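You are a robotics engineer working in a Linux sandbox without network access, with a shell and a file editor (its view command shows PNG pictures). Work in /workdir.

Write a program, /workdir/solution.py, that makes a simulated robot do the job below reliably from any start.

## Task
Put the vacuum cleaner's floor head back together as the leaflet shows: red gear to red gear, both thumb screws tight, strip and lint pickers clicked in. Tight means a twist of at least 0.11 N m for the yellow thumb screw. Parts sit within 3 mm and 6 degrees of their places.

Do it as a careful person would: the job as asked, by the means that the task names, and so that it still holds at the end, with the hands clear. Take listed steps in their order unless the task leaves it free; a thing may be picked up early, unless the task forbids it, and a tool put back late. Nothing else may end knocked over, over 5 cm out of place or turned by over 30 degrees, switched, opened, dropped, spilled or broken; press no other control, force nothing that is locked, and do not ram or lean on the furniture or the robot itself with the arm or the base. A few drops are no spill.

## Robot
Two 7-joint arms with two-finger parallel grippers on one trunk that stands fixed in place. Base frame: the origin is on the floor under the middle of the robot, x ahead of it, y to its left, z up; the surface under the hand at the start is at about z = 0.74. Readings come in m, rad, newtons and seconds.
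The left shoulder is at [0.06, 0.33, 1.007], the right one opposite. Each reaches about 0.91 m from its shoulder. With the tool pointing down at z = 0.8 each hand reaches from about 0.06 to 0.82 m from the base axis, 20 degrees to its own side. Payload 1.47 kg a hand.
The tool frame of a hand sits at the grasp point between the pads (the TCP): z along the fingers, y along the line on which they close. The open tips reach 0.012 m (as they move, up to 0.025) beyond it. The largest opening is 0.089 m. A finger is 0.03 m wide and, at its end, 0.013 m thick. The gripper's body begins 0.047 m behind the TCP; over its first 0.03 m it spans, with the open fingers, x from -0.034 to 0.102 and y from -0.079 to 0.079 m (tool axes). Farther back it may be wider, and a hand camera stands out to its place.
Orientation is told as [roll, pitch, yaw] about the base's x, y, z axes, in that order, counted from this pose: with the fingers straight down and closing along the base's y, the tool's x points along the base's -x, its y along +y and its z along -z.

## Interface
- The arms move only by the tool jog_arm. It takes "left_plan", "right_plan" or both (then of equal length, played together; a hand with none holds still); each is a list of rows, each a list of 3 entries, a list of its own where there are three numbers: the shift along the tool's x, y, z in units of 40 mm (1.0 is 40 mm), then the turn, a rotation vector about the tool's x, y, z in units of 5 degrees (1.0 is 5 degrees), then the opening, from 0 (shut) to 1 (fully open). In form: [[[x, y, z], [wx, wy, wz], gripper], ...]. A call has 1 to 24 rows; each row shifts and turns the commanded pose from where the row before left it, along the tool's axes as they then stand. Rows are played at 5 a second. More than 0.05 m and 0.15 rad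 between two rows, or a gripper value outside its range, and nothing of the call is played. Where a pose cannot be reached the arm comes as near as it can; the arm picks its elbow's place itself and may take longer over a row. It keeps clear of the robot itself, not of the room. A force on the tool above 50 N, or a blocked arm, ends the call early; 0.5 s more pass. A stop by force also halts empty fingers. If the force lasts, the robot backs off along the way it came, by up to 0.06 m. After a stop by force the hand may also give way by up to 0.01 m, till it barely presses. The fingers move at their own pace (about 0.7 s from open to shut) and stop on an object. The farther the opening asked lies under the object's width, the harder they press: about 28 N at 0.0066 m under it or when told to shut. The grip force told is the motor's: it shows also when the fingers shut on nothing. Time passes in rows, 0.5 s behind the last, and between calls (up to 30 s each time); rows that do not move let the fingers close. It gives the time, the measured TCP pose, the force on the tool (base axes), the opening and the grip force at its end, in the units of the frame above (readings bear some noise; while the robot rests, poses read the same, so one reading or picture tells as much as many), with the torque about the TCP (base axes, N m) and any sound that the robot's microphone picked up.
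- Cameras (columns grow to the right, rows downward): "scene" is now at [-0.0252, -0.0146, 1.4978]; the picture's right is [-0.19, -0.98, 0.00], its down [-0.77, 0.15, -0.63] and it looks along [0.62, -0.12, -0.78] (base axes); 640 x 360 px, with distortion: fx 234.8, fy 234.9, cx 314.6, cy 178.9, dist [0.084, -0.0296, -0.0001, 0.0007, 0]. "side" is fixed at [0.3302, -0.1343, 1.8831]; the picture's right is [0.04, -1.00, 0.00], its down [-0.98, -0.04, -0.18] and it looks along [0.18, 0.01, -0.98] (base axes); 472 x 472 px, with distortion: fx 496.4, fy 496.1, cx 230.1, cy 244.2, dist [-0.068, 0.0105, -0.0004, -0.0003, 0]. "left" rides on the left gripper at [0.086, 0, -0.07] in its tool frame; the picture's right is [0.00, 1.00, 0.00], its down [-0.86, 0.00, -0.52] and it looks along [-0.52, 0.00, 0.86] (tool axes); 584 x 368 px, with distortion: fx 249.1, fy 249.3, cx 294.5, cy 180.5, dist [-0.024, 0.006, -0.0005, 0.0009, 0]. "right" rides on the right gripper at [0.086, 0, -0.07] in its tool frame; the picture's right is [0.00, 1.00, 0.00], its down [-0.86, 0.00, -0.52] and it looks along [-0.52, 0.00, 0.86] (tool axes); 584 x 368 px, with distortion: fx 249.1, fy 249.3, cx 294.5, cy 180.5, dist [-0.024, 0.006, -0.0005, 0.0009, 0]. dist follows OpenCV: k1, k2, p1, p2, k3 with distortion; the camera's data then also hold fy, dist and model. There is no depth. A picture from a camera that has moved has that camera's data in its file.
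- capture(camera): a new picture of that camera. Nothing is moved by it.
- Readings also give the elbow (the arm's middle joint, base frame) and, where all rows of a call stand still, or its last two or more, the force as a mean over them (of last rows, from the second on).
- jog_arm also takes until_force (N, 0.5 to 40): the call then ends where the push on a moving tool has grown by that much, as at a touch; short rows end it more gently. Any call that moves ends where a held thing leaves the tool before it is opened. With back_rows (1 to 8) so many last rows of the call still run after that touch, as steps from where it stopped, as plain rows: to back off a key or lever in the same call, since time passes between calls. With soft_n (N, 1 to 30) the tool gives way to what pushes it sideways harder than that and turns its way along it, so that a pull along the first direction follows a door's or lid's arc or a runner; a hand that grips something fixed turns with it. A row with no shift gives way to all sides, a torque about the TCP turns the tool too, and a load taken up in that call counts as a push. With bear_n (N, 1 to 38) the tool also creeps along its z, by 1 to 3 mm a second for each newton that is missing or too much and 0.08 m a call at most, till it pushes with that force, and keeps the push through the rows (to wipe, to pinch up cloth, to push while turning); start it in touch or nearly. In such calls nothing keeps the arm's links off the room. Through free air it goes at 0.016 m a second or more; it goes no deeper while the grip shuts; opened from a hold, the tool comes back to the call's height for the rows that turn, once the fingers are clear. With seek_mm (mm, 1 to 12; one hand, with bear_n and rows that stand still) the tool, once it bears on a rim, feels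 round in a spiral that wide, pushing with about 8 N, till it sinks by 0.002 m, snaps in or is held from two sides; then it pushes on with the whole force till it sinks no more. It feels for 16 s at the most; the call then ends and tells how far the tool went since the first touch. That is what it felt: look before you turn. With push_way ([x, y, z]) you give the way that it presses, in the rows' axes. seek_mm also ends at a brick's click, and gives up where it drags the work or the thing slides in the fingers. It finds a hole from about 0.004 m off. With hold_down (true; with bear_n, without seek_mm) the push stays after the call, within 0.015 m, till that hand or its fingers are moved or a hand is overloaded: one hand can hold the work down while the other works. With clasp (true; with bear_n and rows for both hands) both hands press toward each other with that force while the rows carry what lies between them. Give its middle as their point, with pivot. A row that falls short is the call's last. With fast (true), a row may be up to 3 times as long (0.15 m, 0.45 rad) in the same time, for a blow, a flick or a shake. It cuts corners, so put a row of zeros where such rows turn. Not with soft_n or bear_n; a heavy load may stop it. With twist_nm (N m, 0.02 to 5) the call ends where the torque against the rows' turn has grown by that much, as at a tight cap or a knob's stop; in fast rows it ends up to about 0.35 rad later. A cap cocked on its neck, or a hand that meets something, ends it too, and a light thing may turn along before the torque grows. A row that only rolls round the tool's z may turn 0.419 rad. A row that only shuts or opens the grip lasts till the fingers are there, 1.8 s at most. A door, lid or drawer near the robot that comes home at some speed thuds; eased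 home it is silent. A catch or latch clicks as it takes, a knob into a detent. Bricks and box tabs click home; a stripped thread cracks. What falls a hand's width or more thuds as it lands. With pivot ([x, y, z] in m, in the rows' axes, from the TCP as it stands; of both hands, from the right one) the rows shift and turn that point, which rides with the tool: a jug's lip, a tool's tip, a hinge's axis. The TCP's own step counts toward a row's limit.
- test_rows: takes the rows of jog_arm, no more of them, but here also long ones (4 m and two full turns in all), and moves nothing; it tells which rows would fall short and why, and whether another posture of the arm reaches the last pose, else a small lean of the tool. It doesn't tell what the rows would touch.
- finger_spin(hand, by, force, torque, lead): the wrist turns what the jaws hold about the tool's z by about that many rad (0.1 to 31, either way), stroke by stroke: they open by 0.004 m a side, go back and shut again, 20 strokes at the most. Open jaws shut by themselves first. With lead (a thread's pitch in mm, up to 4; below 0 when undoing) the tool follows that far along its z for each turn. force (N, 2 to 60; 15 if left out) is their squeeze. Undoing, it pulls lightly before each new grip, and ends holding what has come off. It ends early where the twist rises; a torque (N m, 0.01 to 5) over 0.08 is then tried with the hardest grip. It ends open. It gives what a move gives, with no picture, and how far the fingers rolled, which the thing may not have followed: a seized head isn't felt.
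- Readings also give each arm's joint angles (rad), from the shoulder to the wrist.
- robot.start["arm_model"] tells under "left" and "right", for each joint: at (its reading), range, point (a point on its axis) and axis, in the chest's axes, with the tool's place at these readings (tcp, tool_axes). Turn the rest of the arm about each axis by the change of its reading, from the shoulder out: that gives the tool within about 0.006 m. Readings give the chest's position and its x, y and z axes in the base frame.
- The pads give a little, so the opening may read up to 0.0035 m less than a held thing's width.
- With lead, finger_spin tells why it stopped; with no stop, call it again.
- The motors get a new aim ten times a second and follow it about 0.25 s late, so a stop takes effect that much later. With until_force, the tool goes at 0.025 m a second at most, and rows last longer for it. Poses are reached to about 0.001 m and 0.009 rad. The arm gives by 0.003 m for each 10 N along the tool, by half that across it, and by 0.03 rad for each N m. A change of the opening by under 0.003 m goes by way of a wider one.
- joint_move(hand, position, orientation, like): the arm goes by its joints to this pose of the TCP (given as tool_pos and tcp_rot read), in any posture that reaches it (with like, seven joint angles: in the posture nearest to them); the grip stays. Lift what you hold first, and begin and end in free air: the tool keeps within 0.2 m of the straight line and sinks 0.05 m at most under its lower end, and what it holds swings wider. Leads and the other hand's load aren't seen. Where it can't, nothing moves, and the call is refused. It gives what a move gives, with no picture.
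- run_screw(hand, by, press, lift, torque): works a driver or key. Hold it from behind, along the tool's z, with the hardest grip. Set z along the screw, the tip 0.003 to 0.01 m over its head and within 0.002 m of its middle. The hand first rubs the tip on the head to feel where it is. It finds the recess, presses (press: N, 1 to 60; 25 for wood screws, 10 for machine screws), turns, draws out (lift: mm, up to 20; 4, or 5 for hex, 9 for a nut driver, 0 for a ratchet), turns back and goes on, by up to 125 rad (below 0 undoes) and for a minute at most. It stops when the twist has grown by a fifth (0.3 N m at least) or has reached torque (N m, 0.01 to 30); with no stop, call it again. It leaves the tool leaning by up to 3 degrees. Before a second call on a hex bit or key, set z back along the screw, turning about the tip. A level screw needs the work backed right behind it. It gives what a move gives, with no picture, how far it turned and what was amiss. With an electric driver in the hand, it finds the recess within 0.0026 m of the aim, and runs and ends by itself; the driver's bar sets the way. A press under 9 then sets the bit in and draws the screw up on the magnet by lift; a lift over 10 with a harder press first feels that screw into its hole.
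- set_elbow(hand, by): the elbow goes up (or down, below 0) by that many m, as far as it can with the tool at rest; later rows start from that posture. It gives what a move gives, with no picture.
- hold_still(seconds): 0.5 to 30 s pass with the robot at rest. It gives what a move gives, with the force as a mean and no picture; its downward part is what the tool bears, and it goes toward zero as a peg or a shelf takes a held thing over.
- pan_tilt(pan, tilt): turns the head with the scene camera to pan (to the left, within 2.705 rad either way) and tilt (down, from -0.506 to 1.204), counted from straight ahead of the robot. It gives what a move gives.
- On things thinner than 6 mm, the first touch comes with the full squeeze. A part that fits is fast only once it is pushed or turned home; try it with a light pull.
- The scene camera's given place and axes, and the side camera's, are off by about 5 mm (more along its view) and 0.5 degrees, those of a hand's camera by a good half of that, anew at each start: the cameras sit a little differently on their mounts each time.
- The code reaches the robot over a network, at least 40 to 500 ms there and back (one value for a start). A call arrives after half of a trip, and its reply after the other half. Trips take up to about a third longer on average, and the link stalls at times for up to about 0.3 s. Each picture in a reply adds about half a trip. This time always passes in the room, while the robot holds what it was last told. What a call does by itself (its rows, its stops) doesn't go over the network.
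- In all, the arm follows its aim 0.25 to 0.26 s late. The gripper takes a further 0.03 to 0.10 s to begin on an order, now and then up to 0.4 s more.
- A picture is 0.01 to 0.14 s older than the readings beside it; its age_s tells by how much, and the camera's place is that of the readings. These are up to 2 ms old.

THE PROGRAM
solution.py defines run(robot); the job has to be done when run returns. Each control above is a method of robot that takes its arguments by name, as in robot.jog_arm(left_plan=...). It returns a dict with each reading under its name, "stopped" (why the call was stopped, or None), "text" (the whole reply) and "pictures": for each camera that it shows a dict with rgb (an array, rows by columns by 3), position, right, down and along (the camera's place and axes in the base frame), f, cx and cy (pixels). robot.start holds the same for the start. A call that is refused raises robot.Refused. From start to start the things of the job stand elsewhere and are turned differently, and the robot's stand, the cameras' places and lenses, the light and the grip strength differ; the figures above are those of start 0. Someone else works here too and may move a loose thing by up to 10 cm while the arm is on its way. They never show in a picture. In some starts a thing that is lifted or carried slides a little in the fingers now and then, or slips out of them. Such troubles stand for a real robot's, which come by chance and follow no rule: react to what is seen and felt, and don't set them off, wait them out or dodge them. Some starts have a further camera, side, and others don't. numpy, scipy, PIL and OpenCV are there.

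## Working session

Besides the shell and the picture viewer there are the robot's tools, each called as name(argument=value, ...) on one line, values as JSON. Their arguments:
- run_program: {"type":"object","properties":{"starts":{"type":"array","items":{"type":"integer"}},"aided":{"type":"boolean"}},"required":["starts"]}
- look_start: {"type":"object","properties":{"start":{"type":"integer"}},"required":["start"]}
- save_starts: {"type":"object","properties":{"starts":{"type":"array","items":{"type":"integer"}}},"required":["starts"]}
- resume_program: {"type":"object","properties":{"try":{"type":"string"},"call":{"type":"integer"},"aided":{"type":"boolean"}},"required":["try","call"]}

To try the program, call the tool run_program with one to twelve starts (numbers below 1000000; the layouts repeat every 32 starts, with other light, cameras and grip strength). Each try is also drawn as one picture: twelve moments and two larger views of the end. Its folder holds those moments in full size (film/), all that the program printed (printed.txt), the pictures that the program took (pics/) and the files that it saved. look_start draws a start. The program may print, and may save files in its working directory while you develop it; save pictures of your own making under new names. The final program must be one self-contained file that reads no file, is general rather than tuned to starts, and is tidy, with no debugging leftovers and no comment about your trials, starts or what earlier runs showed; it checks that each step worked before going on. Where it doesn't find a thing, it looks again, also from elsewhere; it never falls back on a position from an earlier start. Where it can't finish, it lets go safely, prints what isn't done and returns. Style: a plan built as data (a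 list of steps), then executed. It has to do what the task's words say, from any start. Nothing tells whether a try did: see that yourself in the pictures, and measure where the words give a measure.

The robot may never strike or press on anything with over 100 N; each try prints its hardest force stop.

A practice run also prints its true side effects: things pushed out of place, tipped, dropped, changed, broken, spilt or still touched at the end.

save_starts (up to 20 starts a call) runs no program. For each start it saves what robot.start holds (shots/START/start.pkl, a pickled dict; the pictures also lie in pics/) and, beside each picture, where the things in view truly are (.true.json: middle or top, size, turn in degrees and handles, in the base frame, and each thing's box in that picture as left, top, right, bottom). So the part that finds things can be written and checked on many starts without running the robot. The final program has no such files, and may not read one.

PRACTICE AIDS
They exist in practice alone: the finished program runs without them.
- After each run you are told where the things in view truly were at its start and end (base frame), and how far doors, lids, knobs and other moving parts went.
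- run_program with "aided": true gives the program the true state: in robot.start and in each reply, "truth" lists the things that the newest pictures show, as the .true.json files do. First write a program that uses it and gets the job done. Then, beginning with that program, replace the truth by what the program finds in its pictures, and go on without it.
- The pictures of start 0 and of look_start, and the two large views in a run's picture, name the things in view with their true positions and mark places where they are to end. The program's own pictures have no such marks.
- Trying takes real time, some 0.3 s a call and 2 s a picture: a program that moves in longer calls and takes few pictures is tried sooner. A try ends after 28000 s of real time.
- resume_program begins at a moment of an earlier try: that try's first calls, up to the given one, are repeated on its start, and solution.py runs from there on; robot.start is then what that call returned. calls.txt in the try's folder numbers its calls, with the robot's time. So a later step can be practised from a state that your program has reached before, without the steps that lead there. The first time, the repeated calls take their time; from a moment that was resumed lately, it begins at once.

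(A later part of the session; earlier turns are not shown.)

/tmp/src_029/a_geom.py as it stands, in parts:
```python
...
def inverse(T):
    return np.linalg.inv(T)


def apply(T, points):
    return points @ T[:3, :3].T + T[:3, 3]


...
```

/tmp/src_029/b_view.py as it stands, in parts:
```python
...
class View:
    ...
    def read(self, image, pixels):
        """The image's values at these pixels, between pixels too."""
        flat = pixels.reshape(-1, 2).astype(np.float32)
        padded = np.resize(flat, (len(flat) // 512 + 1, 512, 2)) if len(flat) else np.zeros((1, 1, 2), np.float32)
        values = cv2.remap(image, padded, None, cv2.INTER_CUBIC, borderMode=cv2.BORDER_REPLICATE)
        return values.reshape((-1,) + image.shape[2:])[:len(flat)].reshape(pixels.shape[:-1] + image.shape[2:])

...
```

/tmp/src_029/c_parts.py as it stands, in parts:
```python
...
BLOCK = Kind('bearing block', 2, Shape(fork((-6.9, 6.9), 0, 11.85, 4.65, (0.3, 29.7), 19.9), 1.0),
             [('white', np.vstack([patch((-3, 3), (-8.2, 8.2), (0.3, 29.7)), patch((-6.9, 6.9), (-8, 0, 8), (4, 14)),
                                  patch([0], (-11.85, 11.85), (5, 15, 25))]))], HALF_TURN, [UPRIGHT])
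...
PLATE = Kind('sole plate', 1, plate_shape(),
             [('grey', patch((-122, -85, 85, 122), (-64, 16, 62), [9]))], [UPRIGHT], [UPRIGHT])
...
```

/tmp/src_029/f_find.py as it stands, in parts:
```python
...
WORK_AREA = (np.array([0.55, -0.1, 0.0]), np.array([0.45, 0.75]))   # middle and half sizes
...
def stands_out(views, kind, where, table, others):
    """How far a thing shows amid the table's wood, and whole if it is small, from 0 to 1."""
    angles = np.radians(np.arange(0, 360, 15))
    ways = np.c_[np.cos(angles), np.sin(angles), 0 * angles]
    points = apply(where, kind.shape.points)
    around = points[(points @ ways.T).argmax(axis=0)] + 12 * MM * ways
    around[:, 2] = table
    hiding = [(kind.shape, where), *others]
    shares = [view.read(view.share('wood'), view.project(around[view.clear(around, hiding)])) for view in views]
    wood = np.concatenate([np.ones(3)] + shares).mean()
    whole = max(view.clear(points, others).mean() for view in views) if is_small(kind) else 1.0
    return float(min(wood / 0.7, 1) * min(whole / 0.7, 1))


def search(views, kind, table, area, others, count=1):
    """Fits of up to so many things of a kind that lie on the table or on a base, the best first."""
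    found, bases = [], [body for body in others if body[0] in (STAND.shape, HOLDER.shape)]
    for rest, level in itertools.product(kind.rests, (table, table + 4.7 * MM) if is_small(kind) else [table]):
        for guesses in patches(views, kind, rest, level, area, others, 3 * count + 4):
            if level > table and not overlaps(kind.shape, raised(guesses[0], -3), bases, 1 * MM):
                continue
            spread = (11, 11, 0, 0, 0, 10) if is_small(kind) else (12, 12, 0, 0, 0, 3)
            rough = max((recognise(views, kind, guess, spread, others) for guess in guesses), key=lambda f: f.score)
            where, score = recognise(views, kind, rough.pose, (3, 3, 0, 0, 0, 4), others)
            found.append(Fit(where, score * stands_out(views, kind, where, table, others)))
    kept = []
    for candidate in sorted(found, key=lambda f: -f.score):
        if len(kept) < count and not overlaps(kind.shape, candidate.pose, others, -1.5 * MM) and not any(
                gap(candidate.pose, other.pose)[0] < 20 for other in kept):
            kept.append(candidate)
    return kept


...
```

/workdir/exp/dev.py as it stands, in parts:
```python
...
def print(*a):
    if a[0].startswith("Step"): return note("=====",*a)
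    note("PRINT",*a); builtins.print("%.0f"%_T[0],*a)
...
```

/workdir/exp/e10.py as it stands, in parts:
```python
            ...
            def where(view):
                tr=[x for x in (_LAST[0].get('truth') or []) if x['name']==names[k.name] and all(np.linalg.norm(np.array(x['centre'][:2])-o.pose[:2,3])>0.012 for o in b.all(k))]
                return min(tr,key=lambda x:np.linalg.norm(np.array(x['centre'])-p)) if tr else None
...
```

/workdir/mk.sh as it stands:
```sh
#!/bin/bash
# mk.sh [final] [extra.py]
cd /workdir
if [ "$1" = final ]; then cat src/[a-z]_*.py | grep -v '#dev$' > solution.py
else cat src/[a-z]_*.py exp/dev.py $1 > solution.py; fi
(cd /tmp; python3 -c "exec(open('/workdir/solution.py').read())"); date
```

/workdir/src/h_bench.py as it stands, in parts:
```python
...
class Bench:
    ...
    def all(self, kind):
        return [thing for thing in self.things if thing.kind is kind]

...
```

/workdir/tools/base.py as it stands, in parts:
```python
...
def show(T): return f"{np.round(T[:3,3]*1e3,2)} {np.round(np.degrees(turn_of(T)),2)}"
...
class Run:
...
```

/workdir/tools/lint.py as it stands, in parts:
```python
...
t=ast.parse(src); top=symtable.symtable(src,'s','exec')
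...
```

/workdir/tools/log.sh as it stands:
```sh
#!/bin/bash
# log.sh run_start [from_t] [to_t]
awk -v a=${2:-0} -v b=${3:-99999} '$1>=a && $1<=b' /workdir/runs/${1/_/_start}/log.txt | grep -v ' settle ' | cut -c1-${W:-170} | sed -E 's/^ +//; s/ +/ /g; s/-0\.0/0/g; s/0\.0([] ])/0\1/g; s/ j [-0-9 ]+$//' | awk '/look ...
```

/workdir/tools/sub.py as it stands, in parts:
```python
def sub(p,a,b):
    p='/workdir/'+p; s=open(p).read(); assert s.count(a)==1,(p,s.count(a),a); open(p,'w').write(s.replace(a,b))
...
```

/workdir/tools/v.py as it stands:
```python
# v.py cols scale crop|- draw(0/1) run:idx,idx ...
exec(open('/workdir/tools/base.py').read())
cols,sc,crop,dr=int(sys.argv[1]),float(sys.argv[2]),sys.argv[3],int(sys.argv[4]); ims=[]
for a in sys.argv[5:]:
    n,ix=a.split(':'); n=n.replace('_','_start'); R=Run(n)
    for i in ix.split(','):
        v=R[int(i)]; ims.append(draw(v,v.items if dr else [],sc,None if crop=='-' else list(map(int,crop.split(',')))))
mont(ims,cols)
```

run_program(starts=[109,141,129,130,131,133,134,136,137,138,142,143])

```text
start 109: the program ran to its end; ended at 1401 s after 706 calls; force stops 0; side effects: none; picture: runs/030_start109/film.png
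truly, at the start (base frame, m): vacuum head housing middle [0.54, -0.195, 0.757], turned -98.0 degrees; brush roller middle [0.755, -0.179, 0.77], turned -92.0 degrees; sole plate middle [0.576, -0.524, 0.749], turned -16.0 degrees; white bearing block middle [0.679, 0.206, 0.755], turned 50.0 degrees; grey wheel middle [0.653, 0.096, 0.768], turned -111.0 degrees; white bearing block middle [0.829, -0.043, 0.755], turned 175.0 degrees; grey wheel middle [0.627, 0.031, 0.768], turned -111.0 degrees; rubber strip middle [0.703, -0.177, 0.754], turned -92.0 degrees; yellow thumb screw middle [0.457, 0.15, 0.752], turned 93.0 degrees; red lint picker middle [0.776, 0.076, 0.747], turned -9.0 degrees; yellow thumb screw middle [0.519, 0.193, 0.752], turned -13.0 degrees; red lint picker middle [0.499, 0.029, 0.747], turned -24.0 degrees; roller stand middle [0.733, -0.178, 0.756], turned -92.0 degrees; wheel holder middle [0.618, 0.072, 0.755], turned -111.0 degrees; leaflet middle [0.929, -0.293, 0.873], turned -87.0 degrees
truly, at the end (base frame, m): vacuum head housing middle [0.534, -0.196, 0.757], turned -99.0 degrees; brush roller middle [0.47, -0.186, 0.768], turned -99.0 degrees; sole plate middle [0.506, -0.192, 0.776], turned -99.0 degrees; white bearing block middle [0.487, -0.071, 0.759], turned 81.0 degrees; grey wheel middle [0.555, -0.144, 0.77], turned -99.0 degrees; white bearing block middle [0.452, -0.302, 0.759], turned 81.0 degrees; grey wheel middle [0.539, -0.253, 0.77], turned -99.0 degrees; rubber strip middle [0.508, -0.193, 0.786], turned -99.0 degrees; yellow thumb screw middle [0.53, -0.308, 0.775], turned 66.0 degrees; red lint picker middle [0.55, -0.177, 0.784], turned -98.0 degrees; yellow thumb screw middle [0.564, -0.089, 0.775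], turned -37.0 degrees; red lint picker middle [0.544, -0.22, 0.784], turned -99.0 degrees
1396 The floor head is together.

start 141: the program ran to its end; ended at 1814 s after 957 calls; force stops 0; side effects: none; picture: runs/030_start141/film.png
truly, at the start (base frame, m): vacuum head housing middle [0.54, -0.195, 0.757], turned -98.0 degrees; brush roller middle [0.755, -0.179, 0.77], turned -92.0 degrees; sole plate middle [0.576, -0.524, 0.749], turned -16.0 degrees; white bearing block middle [0.679, 0.205, 0.755], turned 50.0 degrees; grey wheel middle [0.653, 0.096, 0.768], turned -111.0 degrees; white bearing block middle [0.829, -0.043, 0.755], turned 175.0 degrees; grey wheel middle [0.627, 0.031, 0.768], turned -111.0 degrees; rubber strip middle [0.703, -0.177, 0.754], turned -92.0 degrees; yellow thumb screw middle [0.457, 0.15, 0.752], turned 93.0 degrees; red lint picker middle [0.776, 0.076, 0.747], turned -9.0 degrees; yellow thumb screw middle [0.519, 0.193, 0.752], turned -13.0 degrees; red lint picker middle [0.499, 0.029, 0.747], turned -24.0 degrees; wheel holder middle [0.618, 0.072, 0.755], turned -111.0 degrees
truly, at the end (base frame, m): vacuum head housing middle [0.536, -0.193, 0.757], turned -98.0 degrees; brush roller middle [0.473, -0.183, 0.768], turned -98.0 degrees; sole plate middle [0.508, -0.189, 0.776], turned -98.0 degrees; white bearing block middle [0.489, -0.068, 0.759], turned 82.0 degrees; grey wheel middle [0.557, -0.14, 0.77], turned -98.0 degrees; white bearing block middle [0.456, -0.3, 0.759], turned -98.0 degrees; grey wheel middle [0.541, -0.25, 0.77], turned -98.0 degrees; rubber strip middle [0.511, -0.189, 0.786], turned -98.0 degrees; yellow thumb screw middle [0.534, -0.305, 0.775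], turned 68.0 degrees; red lint picker middle [0.553, -0.174, 0.784], turned -98.0 degrees; yellow thumb screw middle [0.565, -0.085, 0.775], turned -43.0 degrees; red lint picker middle [0.547, -0.216, 0.784], turned -98.0 degrees
205   the bearing block is not where it was
1811 The floor head is together.

start 129: the program ran to its end; ended at 1345 s after 693 calls; force stops 0; side effects: none; picture: runs/030_start129/film.png
truly, at the start (base frame, m): vacuum head housing middle [0.359, -0.16, 0.757], turned -89.0 degrees; brush roller middle [0.557, -0.169, 0.77], turned -88.0 degrees; sole plate middle [0.39, -0.488, 0.749], turned 29.0 degrees; white bearing block middle [0.652, 0.181, 0.755], turned 143.0 degrees; grey wheel middle [0.452, 0.185, 0.768], turned -92.0 degrees; white bearing block middle [0.453, 0.266, 0.755], turned -36.0 degrees; grey wheel middle [0.449, 0.115, 0.768], turned -92.0 degrees; rubber strip middle [0.505, -0.172, 0.754], turned -88.0 degrees; yellow thumb screw middle [0.536, 0.128, 0.752], turned 58.0 degrees; red lint picker middle [0.318, 0.138, 0.747], turned -54.0 degrees; yellow thumb screw middle [0.374, 0.084, 0.757], turned -154.0 degrees; red lint picker middle [0.226, -0.025, 0.747], turned 79.0 degrees; roller stand middle [0.535, -0.17, 0.756], turned -88.0 degrees; wheel holder middle [0.427, 0.151, 0.755], turned -92.0 degrees; leaflet middle [0.729, -0.137, 0.873], turned -88.0 degrees
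truly, at the end (base frame, m): vacuum head housing middle [0.354, -0.152, 0.757], turned -87.0 degrees; brush roller middle [0.29, -0.156, 0.768], turned -87.0 degrees; sole plate middle [0.325, -0.153, 0.776], turned -87.0 degrees; white bearing block middle [0.296, -0.272, 0.759], turned 93.0 degrees; grey wheel middle [0.364, -0.095, 0.77], turned -87.0 degrees; white bearing block middle [0.283, -0.038, 0.759], turned 93.0 degrees; grey wheel middle [0.37, -0.207, 0.77], turned -87.0 degrees; rubber strip middle [0.328, -0.153, 0.786], turned -87.0 degrees; yellow thumb screw middle [0.361, -0.04, 0.775], turned 46.0 degrees; red lint picker middle [0.366, -0.129, 0.784], turned -87.0 degrees; yellow thumb screw middle [0.373, -0.262, 0.775], turned -174.0 degrees; red lint picker middle [0.368, -0.172, 0.784], turned 93.0 degrees
1341 The floor head is together.

start 130: the program ran to its end; ended at 1111 s after 637 calls; force stops 0; side effects: none; picture: runs/030_start130/film.png
truly, at the start (base frame, m): vacuum head housing middle [0.556, -0.15, 0.757], turned -87.0 degrees; brush roller middle [0.77, -0.147, 0.77], turned -89.0 degrees; sole plate middle [0.584, -0.519, 0.749], turned 58.0 degrees; white bearing block middle [0.493, 0.019, 0.755], turned -109.0 degrees; grey wheel middle [0.759, 0.162, 0.768], turned -91.0 degrees; white bearing block middle [0.762, 0.265, 0.755], turned -81.0 degrees; grey wheel middle [0.758, 0.092, 0.768], turned -91.0 degrees; rubber strip middle [0.719, -0.148, 0.754], turned -89.0 degrees; yellow thumb screw middle [0.529, 0.284, 0.752], turned -63.0 degrees; red lint picker middle [0.623, 0.171, 0.747], turned 124.0 degrees; yellow thumb screw middle [0.611, 0.112, 0.752], turned 99.0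 degrees; red lint picker middle [0.564, 0.15, 0.747], turned 122.0 degrees; roller stand middle [0.749, -0.147, 0.756], turned -89.0 degrees; leaflet middle [0.927, -0.23, 0.873], turned -95.0 degrees; wheel holder middle [0.735, 0.127, 0.755], turned -91.0 degrees
truly, at the end (base frame, m): vacuum head housing middle [0.554, -0.149, 0.757], turned -88.0 degrees; brush roller middle [0.489, -0.151, 0.768], turned -87.0 degrees; sole plate middle [0.526, -0.15, 0.776], turned -88.0 degrees; white bearing block middle [0.494, -0.268, 0.759], turned -87.0 degrees; grey wheel middle [0.564, -0.094, 0.77], turned -88.0 degrees; white bearing block middle [0.484, -0.034, 0.759], turned -87.0 degrees; grey wheel middle [0.569, -0.202, 0.77], turned -87.0 degrees; rubber strip middle [0.528, -0.15, 0.786], turned -87.0 degrees; yellow thumb screw middle [0.562, -0.037, 0.775], turned -77.0 degrees; red lint picker middle [0.566, -0.127, 0.784], turned 93.0 degrees; yellow thumb screw middle [0.572, -0.259, 0.775], turned 85.0 degrees; red lint picker middle [0.568, -0.17, 0.784], turned 93.0 degrees
1107 The floor head is together.

start 131: the program ran to its end; ended at 1337 s after 688 calls; force stops 0; side effects: none; picture: runs/030_start131/film.png
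truly, at the start (base frame, m): vacuum head housing middle [0.516, -0.2, 0.757], turned -89.0 degrees; brush roller middle [0.712, -0.197, 0.77], turned -92.0 degrees; sole plate middle [0.598, -0.532, 0.749], turned -63.0 degrees; white bearing block middle [0.707, -0.007, 0.755], turned -95.0 degrees; grey wheel middle [0.629, 0.105, 0.768], turned -90.0 degrees; white bearing block middle [0.545, 0.238, 0.755], turned -27.0 degrees; grey wheel middle [0.629, 0.035, 0.768], turned -90.0 degrees; rubber strip middle [0.661, -0.195, 0.754], turned -92.0 degrees; yellow thumb screw middle [0.779, 0.109, 0.752], turned -111.0 degrees; red lint picker middle [0.409, -0.025, 0.747], turned 48.0 degrees; yellow thumb screw middle [0.483, -0.012, 0.752], turned 16.0 degrees; red lint picker middle [0.454, 0.137, 0.747], turned -88.0 degrees; wheel holder middle [0.605, 0.07, 0.755], turned -90.0 degrees; roller stand middle [0.691, -0.197, 0.756], turned -92.0 degrees
truly, at the end (base frame, m): vacuum head housing middle [0.511, -0.202, 0.757], turned -89.0 degrees; brush roller middle [0.446, -0.202, 0.768], turned -89.0 degrees; sole plate middle [0.483, -0.202, 0.776], turned -89.0 degrees; white bearing block middle [0.448, -0.32, 0.759], turned -89.0 degrees; grey wheel middle [0.523, -0.146, 0.77], turned -89.0 degrees; white bearing block middle [0.444, -0.086, 0.759], turned -89.0 degrees; grey wheel middle [0.525, -0.256, 0.77], turned 91.0 degrees; rubber strip middle [0.486, -0.202, 0.786], turned -89.0 degrees; yellow thumb screw middle [0.523, -0.091, 0.775], turned -125.0 degrees; red lint picker middle [0.525, -0.223, 0.784], turned 91.0 degrees; yellow thumb screw middle [0.526, -0.313, 0.775], turned 4.0 degrees; red lint picker middle [0.524, -0.18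, 0.784], turned -89.0 degrees
1147   the lint picker is not where it was
1333 The floor head is together.

start 133: the program ran to its end; ended at 1177 s after 667 calls; force stops 0; side effects: none; picture: runs/030_start133/film.png
truly, at the start (base frame, m): vacuum head housing middle [0.533, -0.177, 0.757], turned -82.0 degrees; brush roller middle [0.761, -0.131, 0.77], turned -96.0 degrees; sole plate middle [0.615, -0.497, 0.749], turned -150.0 degrees; white bearing block middle [0.771, 0.163, 0.755], turned -25.0 degrees; grey wheel middle [0.64, 0.157, 0.768], turned -95.0 degrees; white bearing block middle [0.463, 0.199, 0.755], turned 164.0 degrees; grey wheel middle [0.633, 0.088, 0.768], turned -95.0 degrees; rubber strip middle [0.71, -0.125, 0.754], turned -96.0 degrees; yellow thumb screw middle [0.541, 0.261, 0.752], turned 58.0 degrees; red lint picker middle [0.706, 0.178, 0.747], turned 78.0 degrees; yellow thumb screw middle [0.586, 0.254, 0.752], turned 27.0 degrees; red lint picker middle [0.475, 0.135, 0.747], turned 50.0 degrees; wheel holder middle [0.613, 0.125, 0.755], turned -95.0 degrees; roller stand middle [0.74, -0.129, 0.756], turned -96.0 degrees
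truly, at the end (base frame, m): vacuum head housing middle [0.529, -0.176, 0.757], turned -83.0 degrees; brush roller middle [0.464, -0.184, 0.768], turned -83.0 degrees; sole plate middle [0.501, -0.18, 0.776], turned -83.0 degrees; white bearing block middle [0.449, -0.069, 0.759], turned -83.0 degrees; grey wheel middle [0.535, -0.12, 0.77], turned -82.0 degrees; white bearing block middle [0.48, -0.301, 0.759], turned 97.0 degrees; grey wheel middle [0.549, -0.229, 0.77], turned 97.0 degrees; rubber strip middle [0.503, -0.179, 0.786], turned -83.0 degrees; yellow thumb screw middle [0.556, -0.285, 0.775], turned 32.0 degrees; red lint picker middle [0.539, -0.153, 0.784], turned 97.0 degrees; yellow thumb screw middle [0.527, -0.064, 0.775], turned -1.0 degrees; red lint picker middle [0.545, -0.196, 0.784], turned 97.0 degrees
1174 The floor head is together.

start 134: the program ran to its end; ended at 1432 s after 808 calls; force stops 0; side effects: none; picture: runs/030_start134/film.png
truly, at the start (base frame, m): vacuum head housing middle [0.49, -0.209, 0.757], turned 95.0 degrees; brush roller middle [0.696, -0.215, 0.77], turned -87.0 degrees; sole plate middle [0.476, -0.534, 0.749], turned -105.0 degrees; white bearing block middle [0.695, 0.083, 0.755], turned -53.0 degrees; grey wheel middle [0.629, 0.105, 0.768], turned -90.0 degrees; white bearing block middle [0.682, 0.172, 0.755], turned -113.0 degrees; grey wheel middle [0.629, 0.035, 0.768], turned -90.0 degrees; rubber strip middle [0.644, -0.217, 0.754], turned -87.0 degrees; yellow thumb screw middle [0.56, 0.034, 0.759], turned 126.0 degrees; red lint picker middle [0.47, 0.035, 0.747], turned -40.0 degrees; yellow thumb screw middle [0.482, 0.084, 0.752], turned -85.0 degrees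; red lint picker middle [0.712, 0.016, 0.747], turned -44.0 degrees; wheel holder middle [0.605, 0.07, 0.755], turned -90.0 degrees
truly, at the end (base frame, m): vacuum head housing middle [0.49, -0.218, 0.757], turned 94.0 degrees; brush roller middle [0.554, -0.212, 0.768], turned 94.0 degrees; sole plate middle [0.518, -0.216, 0.776], turned 94.0 degrees; white bearing block middle [0.545, -0.096, 0.759], turned -86.0 degrees; grey wheel middle [0.472, -0.165, 0.77], turned -86.0 degrees; white bearing block middle [0.563, -0.329, 0.759], turned 94.0 degrees; grey wheel middle [0.481, -0.274, 0.77], turned -86.0 degrees; rubber strip middle [0.516, -0.216, 0.786], turned -86.0 degrees; yellow thumb screw middle [0.468, -0.108, 0.775], turned 97.0 degrees; red lint picker middle [0.475, -0.198, 0.784], turned -85.0 degrees; yellow thumb screw middle [0.485, -0.33, 0.775], turned -161.0 degrees; red lint picker middle [0.479, -0.241, 0.784], turned -86.0 degrees
667   the thumb screw is not where it was
1294   the fingers did not get the lint picker
1429 The floor head is together.

start 136: the program ran to its end; ended at 1198 s after 707 calls; force stops 0; side effects: none; picture: runs/030_start136/film.png
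truly, at the start (base frame, m): vacuum head housing middle [0.553, -0.149, 0.757], turned -90.0 degrees; brush roller middle [0.782, -0.127, 0.77], turned -91.0 degrees; sole plate middle [0.61, -0.464, 0.749], turned -48.0 degrees; white bearing block middle [0.81, 0.055, 0.755], turned -128.0 degrees; grey wheel middle [0.665, 0.18, 0.768], turned -108.0 degrees; white bearing block middle [0.475, 0.214, 0.755], turned -19.0 degrees; grey wheel middle [0.644, 0.113, 0.768], turned -108.0 degrees; rubber strip middle [0.73, -0.127, 0.754], turned -91.0 degrees; yellow thumb screw middle [0.742, 0.138, 0.752], turned 66.0 degrees; red lint picker middle [0.65, 0.023, 0.747], turned 164.0 degrees; yellow thumb screw middle [0.506, 0.024, 0.752], turned -94.0 degrees; red lint picker middle [0.455, 0.053, 0.747], turned -131.0 degrees; wheel holder middle [0.632, 0.154, 0.755], turned -108.0 degrees
truly, at the end (base frame, m): vacuum head housing middle [0.548, -0.154, 0.757], turned -92.0 degrees; brush roller middle [0.483, -0.152, 0.768], turned -92.0 degrees; sole plate middle [0.52, -0.153, 0.776], turned -92.0 degrees; white bearing block middle [0.486, -0.035, 0.759], turned -91.0 degrees; grey wheel middle [0.562, -0.098, 0.77], turned -92.0 degrees; white bearing block middle [0.48, -0.269, 0.759], turned -92.0 degrees; grey wheel middle [0.559, -0.208, 0.77], turned -92.0 degrees; rubber strip middle [0.522, -0.153, 0.786], turned -92.0 degrees; yellow thumb screw middle [0.564, -0.043, 0.775], turned 42.0 degrees; red lint picker middle [0.561, -0.176, 0.784], turned 89.0 degrees; yellow thumb screw middle [0.558, -0.265, 0.775], turned -109.0 degrees; red lint picker middle [0.562, -0.133, 0.784], turned -91.0 degrees
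1193 The floor head is together.

start 137: the program ran to its end; ended at 1343 s after 650 calls; force stops 0; side effects: none; picture: runs/030_start137/film.png
truly, at the start (base frame, m): vacuum head housing middle [0.456, -0.237, 0.757], turned -89.0 degrees; brush roller middle [0.658, -0.169, 0.77], turned -85.0 degrees; sole plate middle [0.507, -0.556, 0.749], turned 52.0 degrees; white bearing block middle [0.646, 0.211, 0.755], turned 117.0 degrees; grey wheel middle [0.528, 0.073, 0.768], turned -86.0 degrees; white bearing block middle [0.545, 0.141, 0.755], turned 71.0 degrees; grey wheel middle [0.532, 0.003, 0.768], turned -86.0 degrees; rubber strip middle [0.606, -0.173, 0.754], turned -85.0 degrees; yellow thumb screw middle [0.644, 0.107, 0.752], turned -47.0 degrees; red lint picker middle [0.587, 0.07, 0.747], turned 93.0 degrees; yellow thumb screw middle [0.392, 0.006, 0.752], turned 126.0 degrees; red lint picker middle [0.348, -0.018, 0.747], turned 102.0 degrees; wheel holder middle [0.506, 0.037, 0.755], turned -86.0 degrees; roller stand middle [0.636, -0.17, 0.756], turned -85.0 degrees
truly, at the end (base frame, m): vacuum head housing middle [0.452, -0.234, 0.757], turned -89.0 degrees; brush roller middle [0.387, -0.235, 0.768], turned -89.0 degrees; sole plate middle [0.424, -0.234, 0.776], turned -90.0 degrees; white bearing block middle [0.386, -0.117, 0.759], turned -89.0 degrees; grey wheel middle [0.466, -0.289, 0.77], turned 90.0 degrees; white bearing block middle [0.388, -0.351, 0.759], turned 90.0 degrees; grey wheel middle [0.465, -0.179, 0.77], turned -90.0 degrees; rubber strip middle [0.427, -0.234, 0.786], turned -89.0 degrees; yellow thumb screw middle [0.464, -0.123, 0.775], turned -71.0 degrees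; red lint picker middle [0.466, -0.255, 0.784], turned 91.0 degrees; yellow thumb screw middle [0.467, -0.345, 0.775], turned 104.0 degrees; red lint picker middle [0.465, -0.212, 0.784], turned 90.0 degrees
1338 The floor head is together.

start 138: the program ran to its end; ended at 1376 s after 762 calls; force stops 0; side effects: none; picture: runs/030_start138/film.png
truly, at the start (base frame, m): vacuum head housing middle [0.489, -0.247, 0.757], turned -93.0 degrees; brush roller middle [0.725, -0.292, 0.77], turned -87.0 degrees; sole plate middle [0.601, -0.529, 0.749], turned -1.0 degrees; white bearing block middle [0.538, 0.226, 0.755], turned 20.0 degrees; grey wheel middle [0.523, 0.086, 0.768], turned -96.0 degrees; white bearing block middle [0.378, 0.046, 0.755], turned -157.0 degrees; grey wheel middle [0.515, 0.016, 0.768], turned -96.0 degrees; rubber strip middle [0.673, -0.295, 0.754], turned -87.0 degrees; yellow thumb screw middle [0.469, -0.06, 0.752], turned -120.0 degrees; red lint picker middle [0.716, 0.143, 0.747], turned -96.0 degrees; yellow thumb screw middle [0.644, 0.053, 0.752], turned 169.0 degrees; red lint picker middle [0.666, 0.185, 0.747], turned 140.0 degrees; wheel holder middle [0.496, 0.054, 0.755], turned -96.0 degrees; roller stand middle [0.703, -0.294, 0.756], turned -87.0 degrees
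truly, at the end (base frame, m): vacuum head housing middle [0.491, -0.241, 0.757], turned -93.0 degrees; brush roller middle [0.426, -0.238, 0.768], turned -93.0 degrees; sole plate middle [0.463, -0.24, 0.776], turned -93.0 degrees; white bearing block middle [0.432, -0.121, 0.759], turned 87.0 degrees; grey wheel middle [0.506, -0.187, 0.77], turned -93.0 degrees; white bearing block middle [0.42, -0.355, 0.759], turned -93.0 degrees; grey wheel middle [0.501, -0.296, 0.77], turned -93.0 degrees; rubber strip middle [0.465, -0.24, 0.786], turned -93.0 degrees; yellow thumb screw middle [0.498, -0.352, 0.775], turned -140.0 degrees; red lint picker middle [0.505, -0.22, 0.784], turned -93.0 degrees; yellow thumb screw middle [0.509, -0.131, 0.775], turned 146.0 degrees; red lint picker middle [0.503, -0.263, 0.784], turned 87.0 degrees
1372 The floor head is together.

start 142: the program ran to its end; ended at 1306 s after 648 calls; force stops 0; side effects: none; picture: runs/030_start142/film.png
truly, at the start (base frame, m): vacuum head housing middle [0.571, -0.115, 0.757], turned -90.0 degrees; brush roller middle [0.764, -0.089, 0.77], turned -90.0 degrees; sole plate middle [0.571, -0.48, 0.749], turned 75.0 degrees; white bearing block middle [0.434, 0.002, 0.755], turned 170.0 degrees; grey wheel middle [0.573, 0.173, 0.768], turned -66.0 degrees; white bearing block middle [0.51, 0.301, 0.755], turned -74.0 degrees; grey wheel middle [0.602, 0.11, 0.768], turned -66.0 degrees; rubber strip middle [0.712, -0.09, 0.754], turned -90.0 degrees; yellow thumb screw middle [0.745, 0.101, 0.752], turned 156.0 degrees; red lint picker middle [0.456, 0.138, 0.747], turned 168.0 degrees; yellow thumb screw middle [0.507, 0.251, 0.752], turned 54.0 degrees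; red lint picker middle [0.672, 0.242, 0.747], turned -122.0 degrees; wheel holder middle [0.566, 0.132, 0.755], turned -66.0 degrees; roller stand middle [0.742, -0.089, 0.756], turned -90.0 degrees
truly, at the end (base frame, m): vacuum head housing middle [0.571, -0.118, 0.757], turned -91.0 degrees; brush roller middle [0.505, -0.118, 0.768], turned -91.0 degrees; sole plate middle [0.542, -0.118, 0.776], turned -91.0 degrees; white bearing block middle [0.504, -0.234, 0.759], turned 89.0 degrees; grey wheel middle [0.584, -0.063, 0.77], turned -91.0 degrees; white bearing block middle [0.507, 0.0, 0.759], turned -91.0 degrees; grey wheel middle [0.582, -0.174, 0.77], turned -91.0 degrees; rubber strip middle [0.545, -0.118, 0.786], turned -91.0 degrees; yellow thumb screw middle [0.582, -0.229, 0.775], turned 161.0 degrees; red lint picker middle [0.583, -0.14, 0.784], turned 89.0 degrees; yellow thumb screw middle [0.585, -0.007, 0.775], turned 38.0 degrees; red lint picker middle [0.584, -0.097, 0.784], turned -91.0 degrees
1300 The floor head is together.

start 143: the program ran to its end; ended at 1276 s after 673 calls; force stops 0; side effects: none; picture: runs/030_start143/film.png
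truly, at the start (base frame, m): vacuum head housing middle [0.462, -0.179, 0.757], turned -89.0 degrees; brush roller middle [0.671, -0.174, 0.77], turned -85.0 degrees; sole plate middle [0.521, -0.536, 0.749], turned -55.0 degrees; white bearing block middle [0.36, 0.04, 0.755], turned -67.0 degrees; grey wheel middle [0.597, 0.112, 0.768], turned -87.0 degrees; white bearing block middle [0.323, -0.181, 0.755], turned -161.0 degrees; grey wheel middle [0.601, 0.042, 0.768], turned -87.0 degrees; rubber strip middle [0.619, -0.179, 0.754], turned -85.0 degrees; yellow thumb screw middle [0.67, 0.043, 0.752], turned -14.0 degrees; red lint picker middle [0.479, 0.131, 0.747], turned -60.0 degrees; yellow thumb screw middle [0.42, 0.005, 0.752], turned 163.0 degrees; red lint picker middle [0.395, 0.19, 0.747], turned 118.0 degrees; wheel holder middle [0.575, 0.076, 0.755], turned -87.0 degrees; roller stand middle [0.649, -0.176, 0.756], turned -85.0 degrees
truly, at the end (base frame, m): vacuum head housing middle [0.463, -0.178, 0.757], turned -88.0 degrees; brush roller middle [0.398, -0.178, 0.768], turned -89.0 degrees; sole plate middle [0.435, -0.178, 0.776], turned -88.0 degrees; white bearing block middle [0.401, -0.296, 0.759], turned -89.0 degrees; grey wheel middle [0.474, -0.122, 0.77], turned -89.0 degrees; white bearing block middle [0.395, -0.063, 0.759], turned -89.0 degrees; grey wheel middle [0.477, -0.232, 0.77], turned -88.0 degrees; rubber strip middle [0.437, -0.178, 0.786], turned -89.0 degrees; yellow thumb screw middle [0.473, -0.067, 0.775], turned -34.0 degrees; red lint picker middle [0.476, -0.156, 0.784], turned -89.0 degrees; yellow thumb screw middle [0.479, -0.288, 0.775], turned 143.0 degrees; red lint picker middle [0.477, -0.199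, 0.784], turned 91.0 degrees
1266 The floor head is together.
```

```bash
cd /workdir; cat tools/k.sh; tools/k.sh 030_134 1230 1400 | cut -c1-170; echo; tools/k.sh 030_141 180 800 | cut -c1-150 | head -70
```

```text
#!/bin/bash
/workdir/tools/log.sh $1 $2 $3 | grep -E "${K:-admit|doubt|TAKE|TUMBLE|DRAG|LETGO|DROPPED|PRINT|inspect}" | sed -E 's/(#[0-9]+[lr] )*(#[0-9]+[lr] )/\2/; s/bearing |thumb |lint |rubber |brush |sole //' | cut -c1-${C:-115}
1271.8 TAKE picker left cost 4.7 lean 10 w 12 [710.9 15.1 740][0 0 136.0]
1294.5 PRINT the fingers did not get the picker
#103r 1333.6 inspect picker [769.4 87.3 752.0][0 0 140]
1333.6 admit picker [771.8 90.9 739.6][0 0 138.3] 0.69
1333.6 TAKE picker left cost 7.0 lean 10 w 12 [771.8 90.9 739.6][0 0 138.3]

192.1 TAKE block right cost 1.4 lean 0 w 24 [615.7 -600.3 740][0 0 75.2]
204.8 PRINT the block is not where it was
#23r 237.8 inspect block [621.4 -601.6 759.0][0 0 80]
237.8 doubt block [621.8 -593.1 782.8][106.0 -135.6 30.4] 0.31
#26r 281.4 inspect block [679.0 -612.1 759.0][0 0 0]
#29r 322.3 inspect block [710.4 -504.8 759.0][0 0 160]
322.3 doubt block [621.8 -593.1 782.8][106.0 -135.6 30.4] 0.31
#32r 365.1 inspect block [623.9 -597.9 768.8][0 0 -105.8]
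#36r 410.5 inspect block [678.7 -589.2 759.0][0 0 80]
#40r 459.5 inspect block [577.6 -588.4 759.0][0 0 80]
459.5 doubt block [586.0 -584.0 779.2][-108.2 126.1 -56.1] 0.26
#44r 507.9 inspect block [653.7 -481.8 759.0][0 0 160]
507.9 doubt block [656.8 -522.4 772.2][20.9 -80.3 -66.4] 0.23
507.9 doubt block [620.2 -509.6 765.3][-25.6 5.3 -15.1] 0.21
#49r 564.0 inspect block [501.4 -571.1 759.0][0 0 80]
#52r 606.5 inspect block [540.6 -529.3 759.0][0 0 80]
606.5 doubt block [529.7 -506.9 780.1][-85.2 97.7 -76.2] 0.39
#55r 647.7 inspect block [382.5 -821.4 752.0][0 0 0]
#59r 696.5 inspect block [374.6 -617.8 752.0][0 0 0]
#64r 753.1 inspect block [837.2 -30.3 752.0][0 0 120]
753.1 admit block [828.9 -42.8 739.7][0 0 -4.8] 0.69
753.1 TAKE block right cost 14.5 lean 30 w 24 [828.9 -42.8 739.7][0 0 -4.8]
```

```bash
cd /workdir; tools/k.sh 030_141 0 200 | cut -c1-150; echo; tools/k.sh 030_109 0 260 | cut -c1-150;  tools/log.sh 030_134 1270 1300 | cut -c1-200; python3 tools/v.py 2 1.3 - 1 030_141:0,1,11,12 
```

```text
#2r 27.6 admit housing [513.3 -194.6 740][0 0 -97.5] 0.63
27.6 admit leaflet [839.5 -301.8 740][49.2 -46.7 -77.7] 0.53
50.6 admit leaflet [836.6 -298.9 740][49.1 -46.7 -77.8] 0.77
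101.0 admit plate [575.9 -523.7 740][0 0 -15.9] 0.70
101.0 admit roller stand [733.7 -177.7 740][0 0 -93.0] 0.45
101.0 admit wheel holder [617.9 72.3 740][0 0 -111.0] 0.54
101.0 admit roller [754.7 -178.7 770][0 0 -92.2] nest 0.75
101.0 admit strip [703.3 -177.0 745.0][0 0 -92.4] nest 0.54
101.0 admit wheel [652.7 96.2 768.0][0 0 -111.1] nest 0.92
101.0 admit wheel [627.6 30.9 768.0][0 0 -111.5] nest 0.91
101.0 admit screw [518.7 193.4 740][0 0 0] 0.71
101.0 admit screw [456.6 150.1 740][0 0 0] 0.67
101.0 admit picker [499.5 29.1 740][0 0 156.8] 0.70
101.0 admit picker [775.6 76.3 740][0 0 170.7] 0.68
101.0 admit block [678.5 205.9 740][0 0 50.4] 0.63
101.0 admit block [615.7 -600.3 740][0 0 75.2] 0.43
101.0 TAKE block left cost 0.6 lean 0 w 24 [678.5 205.9 740][0 0 50.4]
192.1 TAKE block right cost 1.4 lean 0 w 24 [615.7 -600.3 740][0 0 75.2]

#2r 53.6 doubt housing [513.3 -189.2 740][0 0 -97.6] 0.36
#3r 62.4 doubt housing [512.5 -199.1 740][0 0 -97.8] 0.36
#4r 68.5 doubt housing [511.6 -199.2 740][0 0 -97.6] 0.40
#5r 75.4 admit housing [507.5 -198.4 740][0 0 -98.0] 0.44
75.4 admit leaflet [837.2 -308.0 740][49.1 -46.7 -77.8] 0.43
98.7 admit leaflet [836.0 -298.8 740][49.1 -46.8 -77.9] 0.61
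155.8 admit plate [575.8 -523.7 740][0 0 -16.0] 0.69
155.8 admit roller stand [734.3 -177.8 740][0 0 -91.9] 0.49
155.8 admit wheel holder [617.9 72.5 740][0 0 -111.0] 0.51
155.8 admit roller [754.3 -178.8 770][0 0 -92.3] nest 0.78
155.8 admit strip [704.4 -177.3 745.0][0 0 -91.3] nest 0.45
155.8 admit wheel [652.8 96.9 768.0][0 0 -111.2] nest 0.95
155.8 admit wheel [627.6 31.2 768.0][0 0 -112.7] nest 0.76
155.8 admit screw [518.9 193.6 740][0 0 0] 0.73
155.8 admit screw [456.7 150.7 740][0 0 0] 0.71
155.8 admit picker [775.5 76.5 740][0 0 170.8] 0.70
155.8 admit picker [499.6 29.6 740][0 0 -23.0] 0.66
155.8 admit block [828.7 -42.6 740][0 0 -4.9] 0.67
155.8 admit block [678.7 206.6 740][0 0 51.0] 0.61
155.8 TAKE block left cost 0.6 lean 0 w 24 [678.7 206.6 740][0 0 51.0]
256.8 TAKE block right cost 14.4 lean 30 w 24 [828.7 -42.6 740][0 0 -4.9]
1270.7 FELT lint picker [0.1] 'heard: snap'
#96r 1271.8 housing [-0.2 -0.5 0][0 0 0] 0.69
1271.8 TAKE lint picker left cost 4.7 lean 10 w 12 [710.9 15.1 740][0 0 136.0]
#97l 1284.9 confirm lint picker [0.5 0.4 0][0 0 0.1] 0.66 (wide 0.66)
1291.8 bad grip [0.1 -0.4 -0.1][0.1 -0.1 0.1] F [0.1 0.3 -0.1] w 0 
1294.5 PRINT the fingers did not get the lint picker
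```

View /workdir/view/a.png

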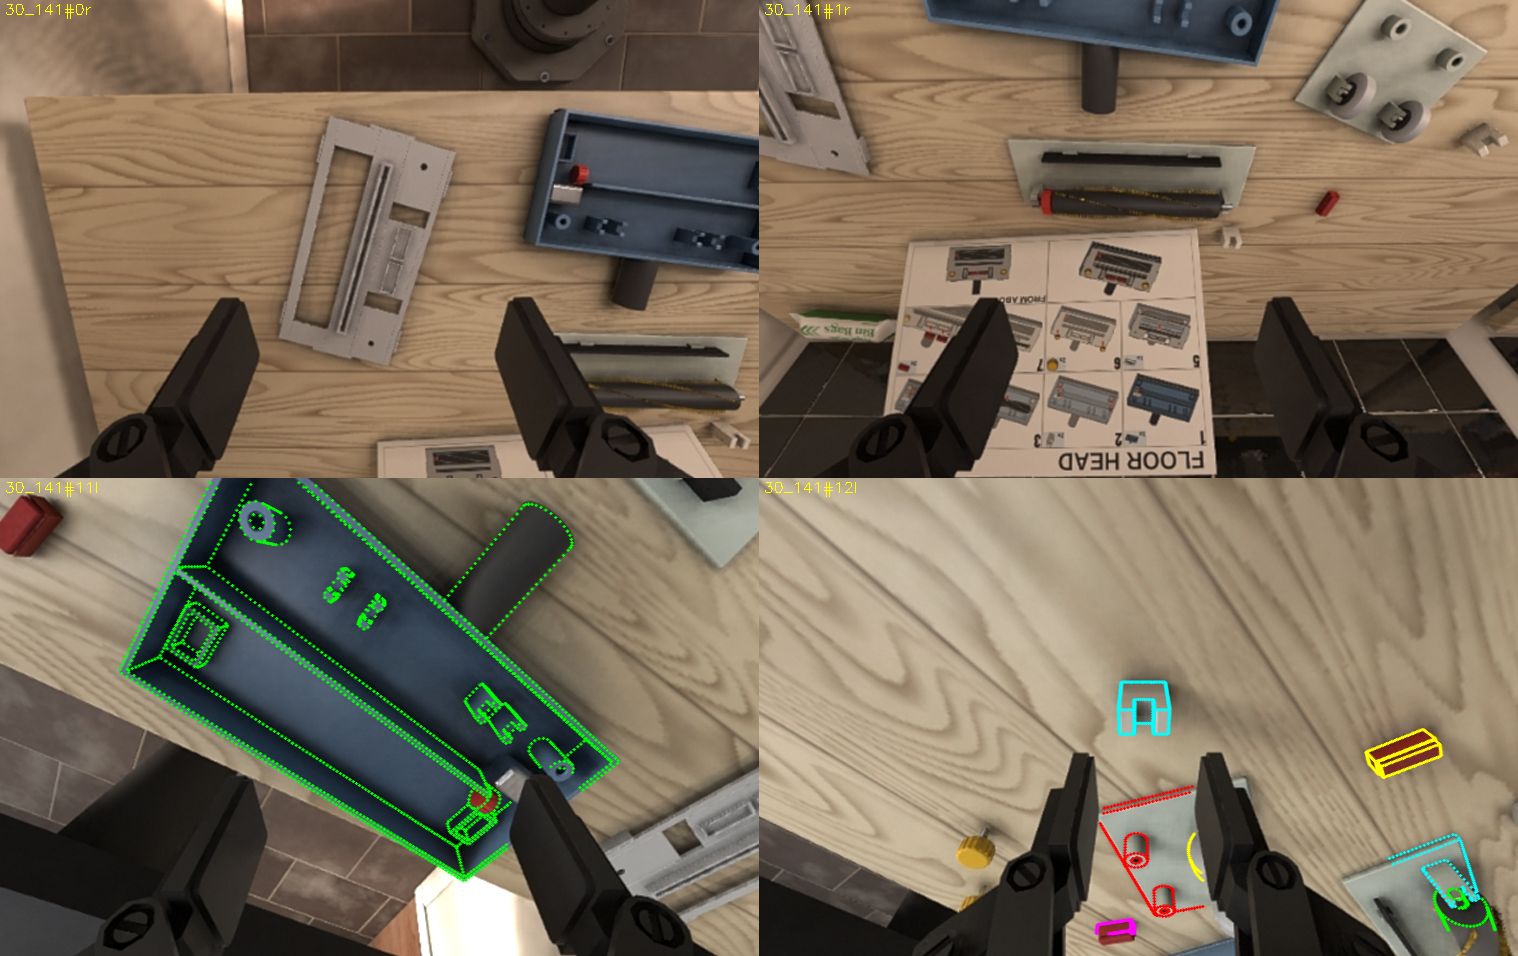

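```bash
cd /workdir; python3 - <<'E'
import glob,re,collections
S=collections.defaultdict(list)
for f in sorted(glob.glob('runs/02[4-8]*/log.txt')+glob.glob('runs/030*/log.txt')):
    for l in open(f):
        if 'Step 2' in l: break
        m=re.search(r'(admit|doubt) ([a-z ]+?) \[(.*?)\].* (\d\.\d\d)$',l)
        if m and 'nest' not in l: S[m[2]].append((float(m[4]),m[1][0],f.split('/')[1].replace('start','')))
for k,v in S.items():
    v.sort(); print(k,len(v),'median',v[len(v)//2][0],' '.join('%.2f%s:%s'%x for x in v[:12]))
E
```

```text
housing 64 median 0.56 0.36d:025_46 0.36d:030_109 0.36d:030_109 0.39d:026_85 0.40d:024_43 0.40d:027_77 0.40d:028_77 0.40d:030_109 0.42a:030_130 0.44a:025_62 0.44a:026_77 0.44a:030_109
leaflet 115 median 0.56 0.29d:025_46 0.31d:024_33 0.32d:025_46 0.33a:024_42 0.35a:025_46 0.38a:024_33 0.38a:025_37 0.38a:025_46 0.39a:025_36 0.39a:030_134 0.40a:024_33 0.40a:024_38
sole plate 57 median 0.67 0.56a:024_33 0.56a:030_131 0.57a:024_42 0.58a:027_92 0.58a:028_90 0.59a:025_32 0.61a:024_40 0.61a:024_48 0.61a:025_46 0.61a:027_95 0.61a:030_133 0.62a:028_77
roller stand 56 median 0.54 0.44a:030_131 0.45a:025_32 0.45a:028_77 0.45a:030_141 0.46a:025_46 0.47a:025_34 0.48a:024_33 0.48a:024_42 0.48a:026_77 0.48a:028_89 0.49a:030_109 0.50a:027_77
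wheel holder 59 median 0.54 0.41d:025_36 0.41d:028_77 0.42d:030_131 0.43a:027_89 0.46a:028_95 0.47a:024_33 0.47a:025_47 0.47a:028_90 0.48a:024_38 0.48a:027_69 0.48a:027_92 0.48a:028_89
thumb screw 137 median 0.67 0.00d:024_38 0.00d:024_38 0.00d:024_38 0.00d:024_38 0.00d:024_38 0.00d:024_38 0.00d:024_38 0.00d:024_38 0.00d:024_38 0.00d:024_38 0.00d:024_38 0.00d:024_38
lint picker 152 median 0.62 0.20d:028_93 0.35d:028_90 0.35d:028_90 0.37d:028_93 0.37d:028_93 0.37d:028_93 0.37d:028_93 0.37d:028_93 0.37d:028_93 0.39d:028_93 0.39d:028_93 0.40d:028_93
bearing block 145 median 0.56 0.20d:027_77 0.21d:027_95 0.22d:027_77 0.23d:027_95 0.24d:027_95 0.24d:027_95 0.25d:026_77 0.26d:027_77 0.28d:027_77 0.29d:027_77 0.31d:027_77 0.32d:027_77
brush roller 9 median 0.5 0.31d:028_89 0.34d:025_71 0.49d:028_89 0.49d:028_89 0.50a:028_89 0.69a:026_71 0.70a:025_59 0.71a:024_48 0.78a:025_71
wheel 56 median 0.65 0.28d:028_89 0.37d:028_89 0.37d:028_89 0.39d:027_95 0.39d:028_89 0.39d:028_89 0.41d:027_69 0.41d:027_95 0.41d:027_95 0.42a:027_69 0.42a:028_89 0.42d:028_69
rubber strip 2 median 1.01 0.95a:028_88 1.01a:028_93
```

```bash
cd /workdir; python3 - <<'E'
import glob,re,collections
S=collections.defaultdict(list)
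for f in sorted(glob.glob('runs/02[4-8]*/log.txt')+glob.glob('runs/030*/log.txt')):
    t0=None
    for l in open(f):
        m=re.search(r'^ *([\d.]+) (admit|doubt) ([a-z ]+?) \[(.*?)\].* (\d\.\d\d)$',l)
        if m and m[3]=='sole plate' and t0 is None: t0=float(m[1])
        if m and t0 and 'nest' not in l and m[3] in('thumb screw','lint picker','bearing block') and m[2]=='admit' and sum(x[2]==f.split('/')[1].replace('start','') for x in S[m[3]])<2: S[m[3]].append((float(m[5]),float(m[1])-t0,f.split('/')[1].replace('start',''),m[4]))
for k,v in S.items():
    v.sort(); print(k,len(v),'median',v[len(v)//2][0]); print('\n'.join('   %.2f +%.0fs %s %s'%x for x in v[:14] if x[0]<.56))
E
```

```text
thumb screw 112 median 0.68
   0.53 +26s 030_131 484.1 -11.6 740.0
   0.55 +0s 028_95 483.9 343.1 740.0
lint picker 112 median 0.62
   0.45 +0s 025_32 564.6 174.7 740.0
   0.47 +0s 027_69 475.3 135.8 740.0
   0.50 +0s 027_89 558.5 118.8 740.0
   0.50 +0s 028_90 764.9 219.9 740.0
   0.51 +0s 024_42 716.0 142.7 740.0
   0.51 +0s 028_88 701.5 205.1 740.0
   0.52 +0s 024_40 649.5 23.5 740.0
   0.52 +0s 025_44 371.2 223.4 740.0
   0.52 +0s 026_82 615.6 46.9 740.0
   0.52 +26s 030_131 453.7 137.4 740.0
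   0.53 +0s 024_40 455.0 53.1 740.0
   0.53 +0s 028_95 438.9 238.0 740.0
   0.53 +26s 030_131 409.9 -24.7 740.0
   0.54 +0s 024_42 666.3 185.0 740.0
bearing block 112 median 0.58
   0.43 +0s 026_85 494.4 106.7 740.0
   0.43 +0s 028_95 532.3 166.5 740.0
   0.43 +0s 030_141 615.7 -600.3 740.0
   0.44 +0s 026_85 577.4 45.9 740.0
   0.45 +0s 024_43 699.1 195.2 740.0
   0.45 +26s 030_131 707.4 -6.1 740.0
   0.46 +0s 025_44 313.0 203.6 740.0
   0.47 +0s 024_42 538.3 225.1 740.0
   0.47 +20s 028_77 679.0 206.4 740.0
   0.47 +22s 025_36 386.1 23.7 740.0
   0.47 +22s 025_36 473.8 23.4 740.0
   0.47 +44s 026_77 631.3 -609.3 744.7
   0.48 +0s 026_83 611.0 60.9 740.0
   0.48 +0s 027_95 531.4 166.5 740.0
```

```bash
cd /workdir; cat > /tmp/p.py <<'E'
exec(open('/workdir/tools/sub.py').read())
sub('src/f_find.py','''    """How far a thing shows amid the table's wood, and whole if it is small, from 0 to 1."""
''','''    """How far a thing shows amid the table's wood, outside the plate's windows, and whole if small, from 0 to 1."""
''')
sub('src/f_find.py','''    return float(min(wood / 0.7, 1) * min(whole / 0.7, 1))
''','''    framed = any(((shape.low < local) & (local < shape.high))[:2].all() for shape, place in others
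                 for local in [apply(inverse(place), where[:3, 3])] if shape is PLATE.shape)
    return float(min(wood / 0.7, 1) * min(whole / 0.7, 1) * (0.6 if framed else 1))
''')
E
python3 /tmp/p.py; cat > /tmp/t4.py <<'E'
exec(open('/workdir/tools/base.py').read())
for n in ('030_start141','026_start77','030_start109'):
    R=Run(n); V=[R[i] for i in range(len(R.L)) if R.L[i]['t']<170]
    last=[v for v in V if any(t.kind is PLATE for t in v.things)][0]
    k=[i for i,v in enumerate(V) if v.d['side']=='left'][0]
    O=V[:3]+V[k:k+3]
    B=[t.body for t in last.things if t.kind is not BLOCK]
    print(n,[(show(f.pose),round(f.score,2)) for f in search(O,BLOCK,.74,WORK_AREA,B,4)])
E
OMP_NUM_THREADS=1 python3 /tmp/t4.py; python3 tools/lint.py | grep -v "unused local"; grep -n "^def apply" -A4 src/a_geom.py
```

```text
030_start141 [('[828.2  -43.15 740.  ] [ 0.    0.   -4.07]', 0.63), ('[678.53 205.87 740.  ] [ 0.    0.   50.44]', 0.63), ('[ 615.74 -600.29  740.  ] [ 0.    0.   75.19]', 0.26), ('[ 850.24 -494.61  740.  ] [ 0.    0.   12.48]', 0.25)]
026_start77 [('[678.8 205.5 740. ] [ 0.    0.   51.56]', 0.5), ('[820.17 -47.82 740.  ] [  0.     0.   109.57]', 0.41), ('[ 829.94 -409.22  740.  ] [ 0.    0.   19.32]', 0.26), ('[ 398.34 -648.84  740.  ] [ 0.    0.   -2.14]', 0.24)]
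unused globals ['check_truth', 'run', 'sys']
unused methods []
long lines [(1431, 125), (1631, 170), (1806, 139), (2419, 270), (2441, 348), (2442, 177)]
41:def apply(T, points):
42-    return points @ T[:3, :3].T + T[:3, 3]
43-
44-
45-def moved(T, by):Traceback (most recent call last):
  File "/tmp/t4.py", line 4, in <module>
    last=[v for v in V if any(t.kind is PLATE for t in v.things)][0]
         ~~~~~~~~~~~~~~~~~~~~~~~~~~~~~~~~~~~~~~~~~~~~~~~~~~~~~~~~^^^
IndexError: list index out of range
```

```bash
cd /workdir; sed -i 's/others, 3 \* count + 4):/others, 7 * count + 4):/' src/f_find.py; grep -n "count + 4" src/f_find.py; ./mk.sh
```

```text
147:        for guesses in patches(views, kind, rest, level, area, others, 7 * count + 4):
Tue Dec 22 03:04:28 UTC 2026
```

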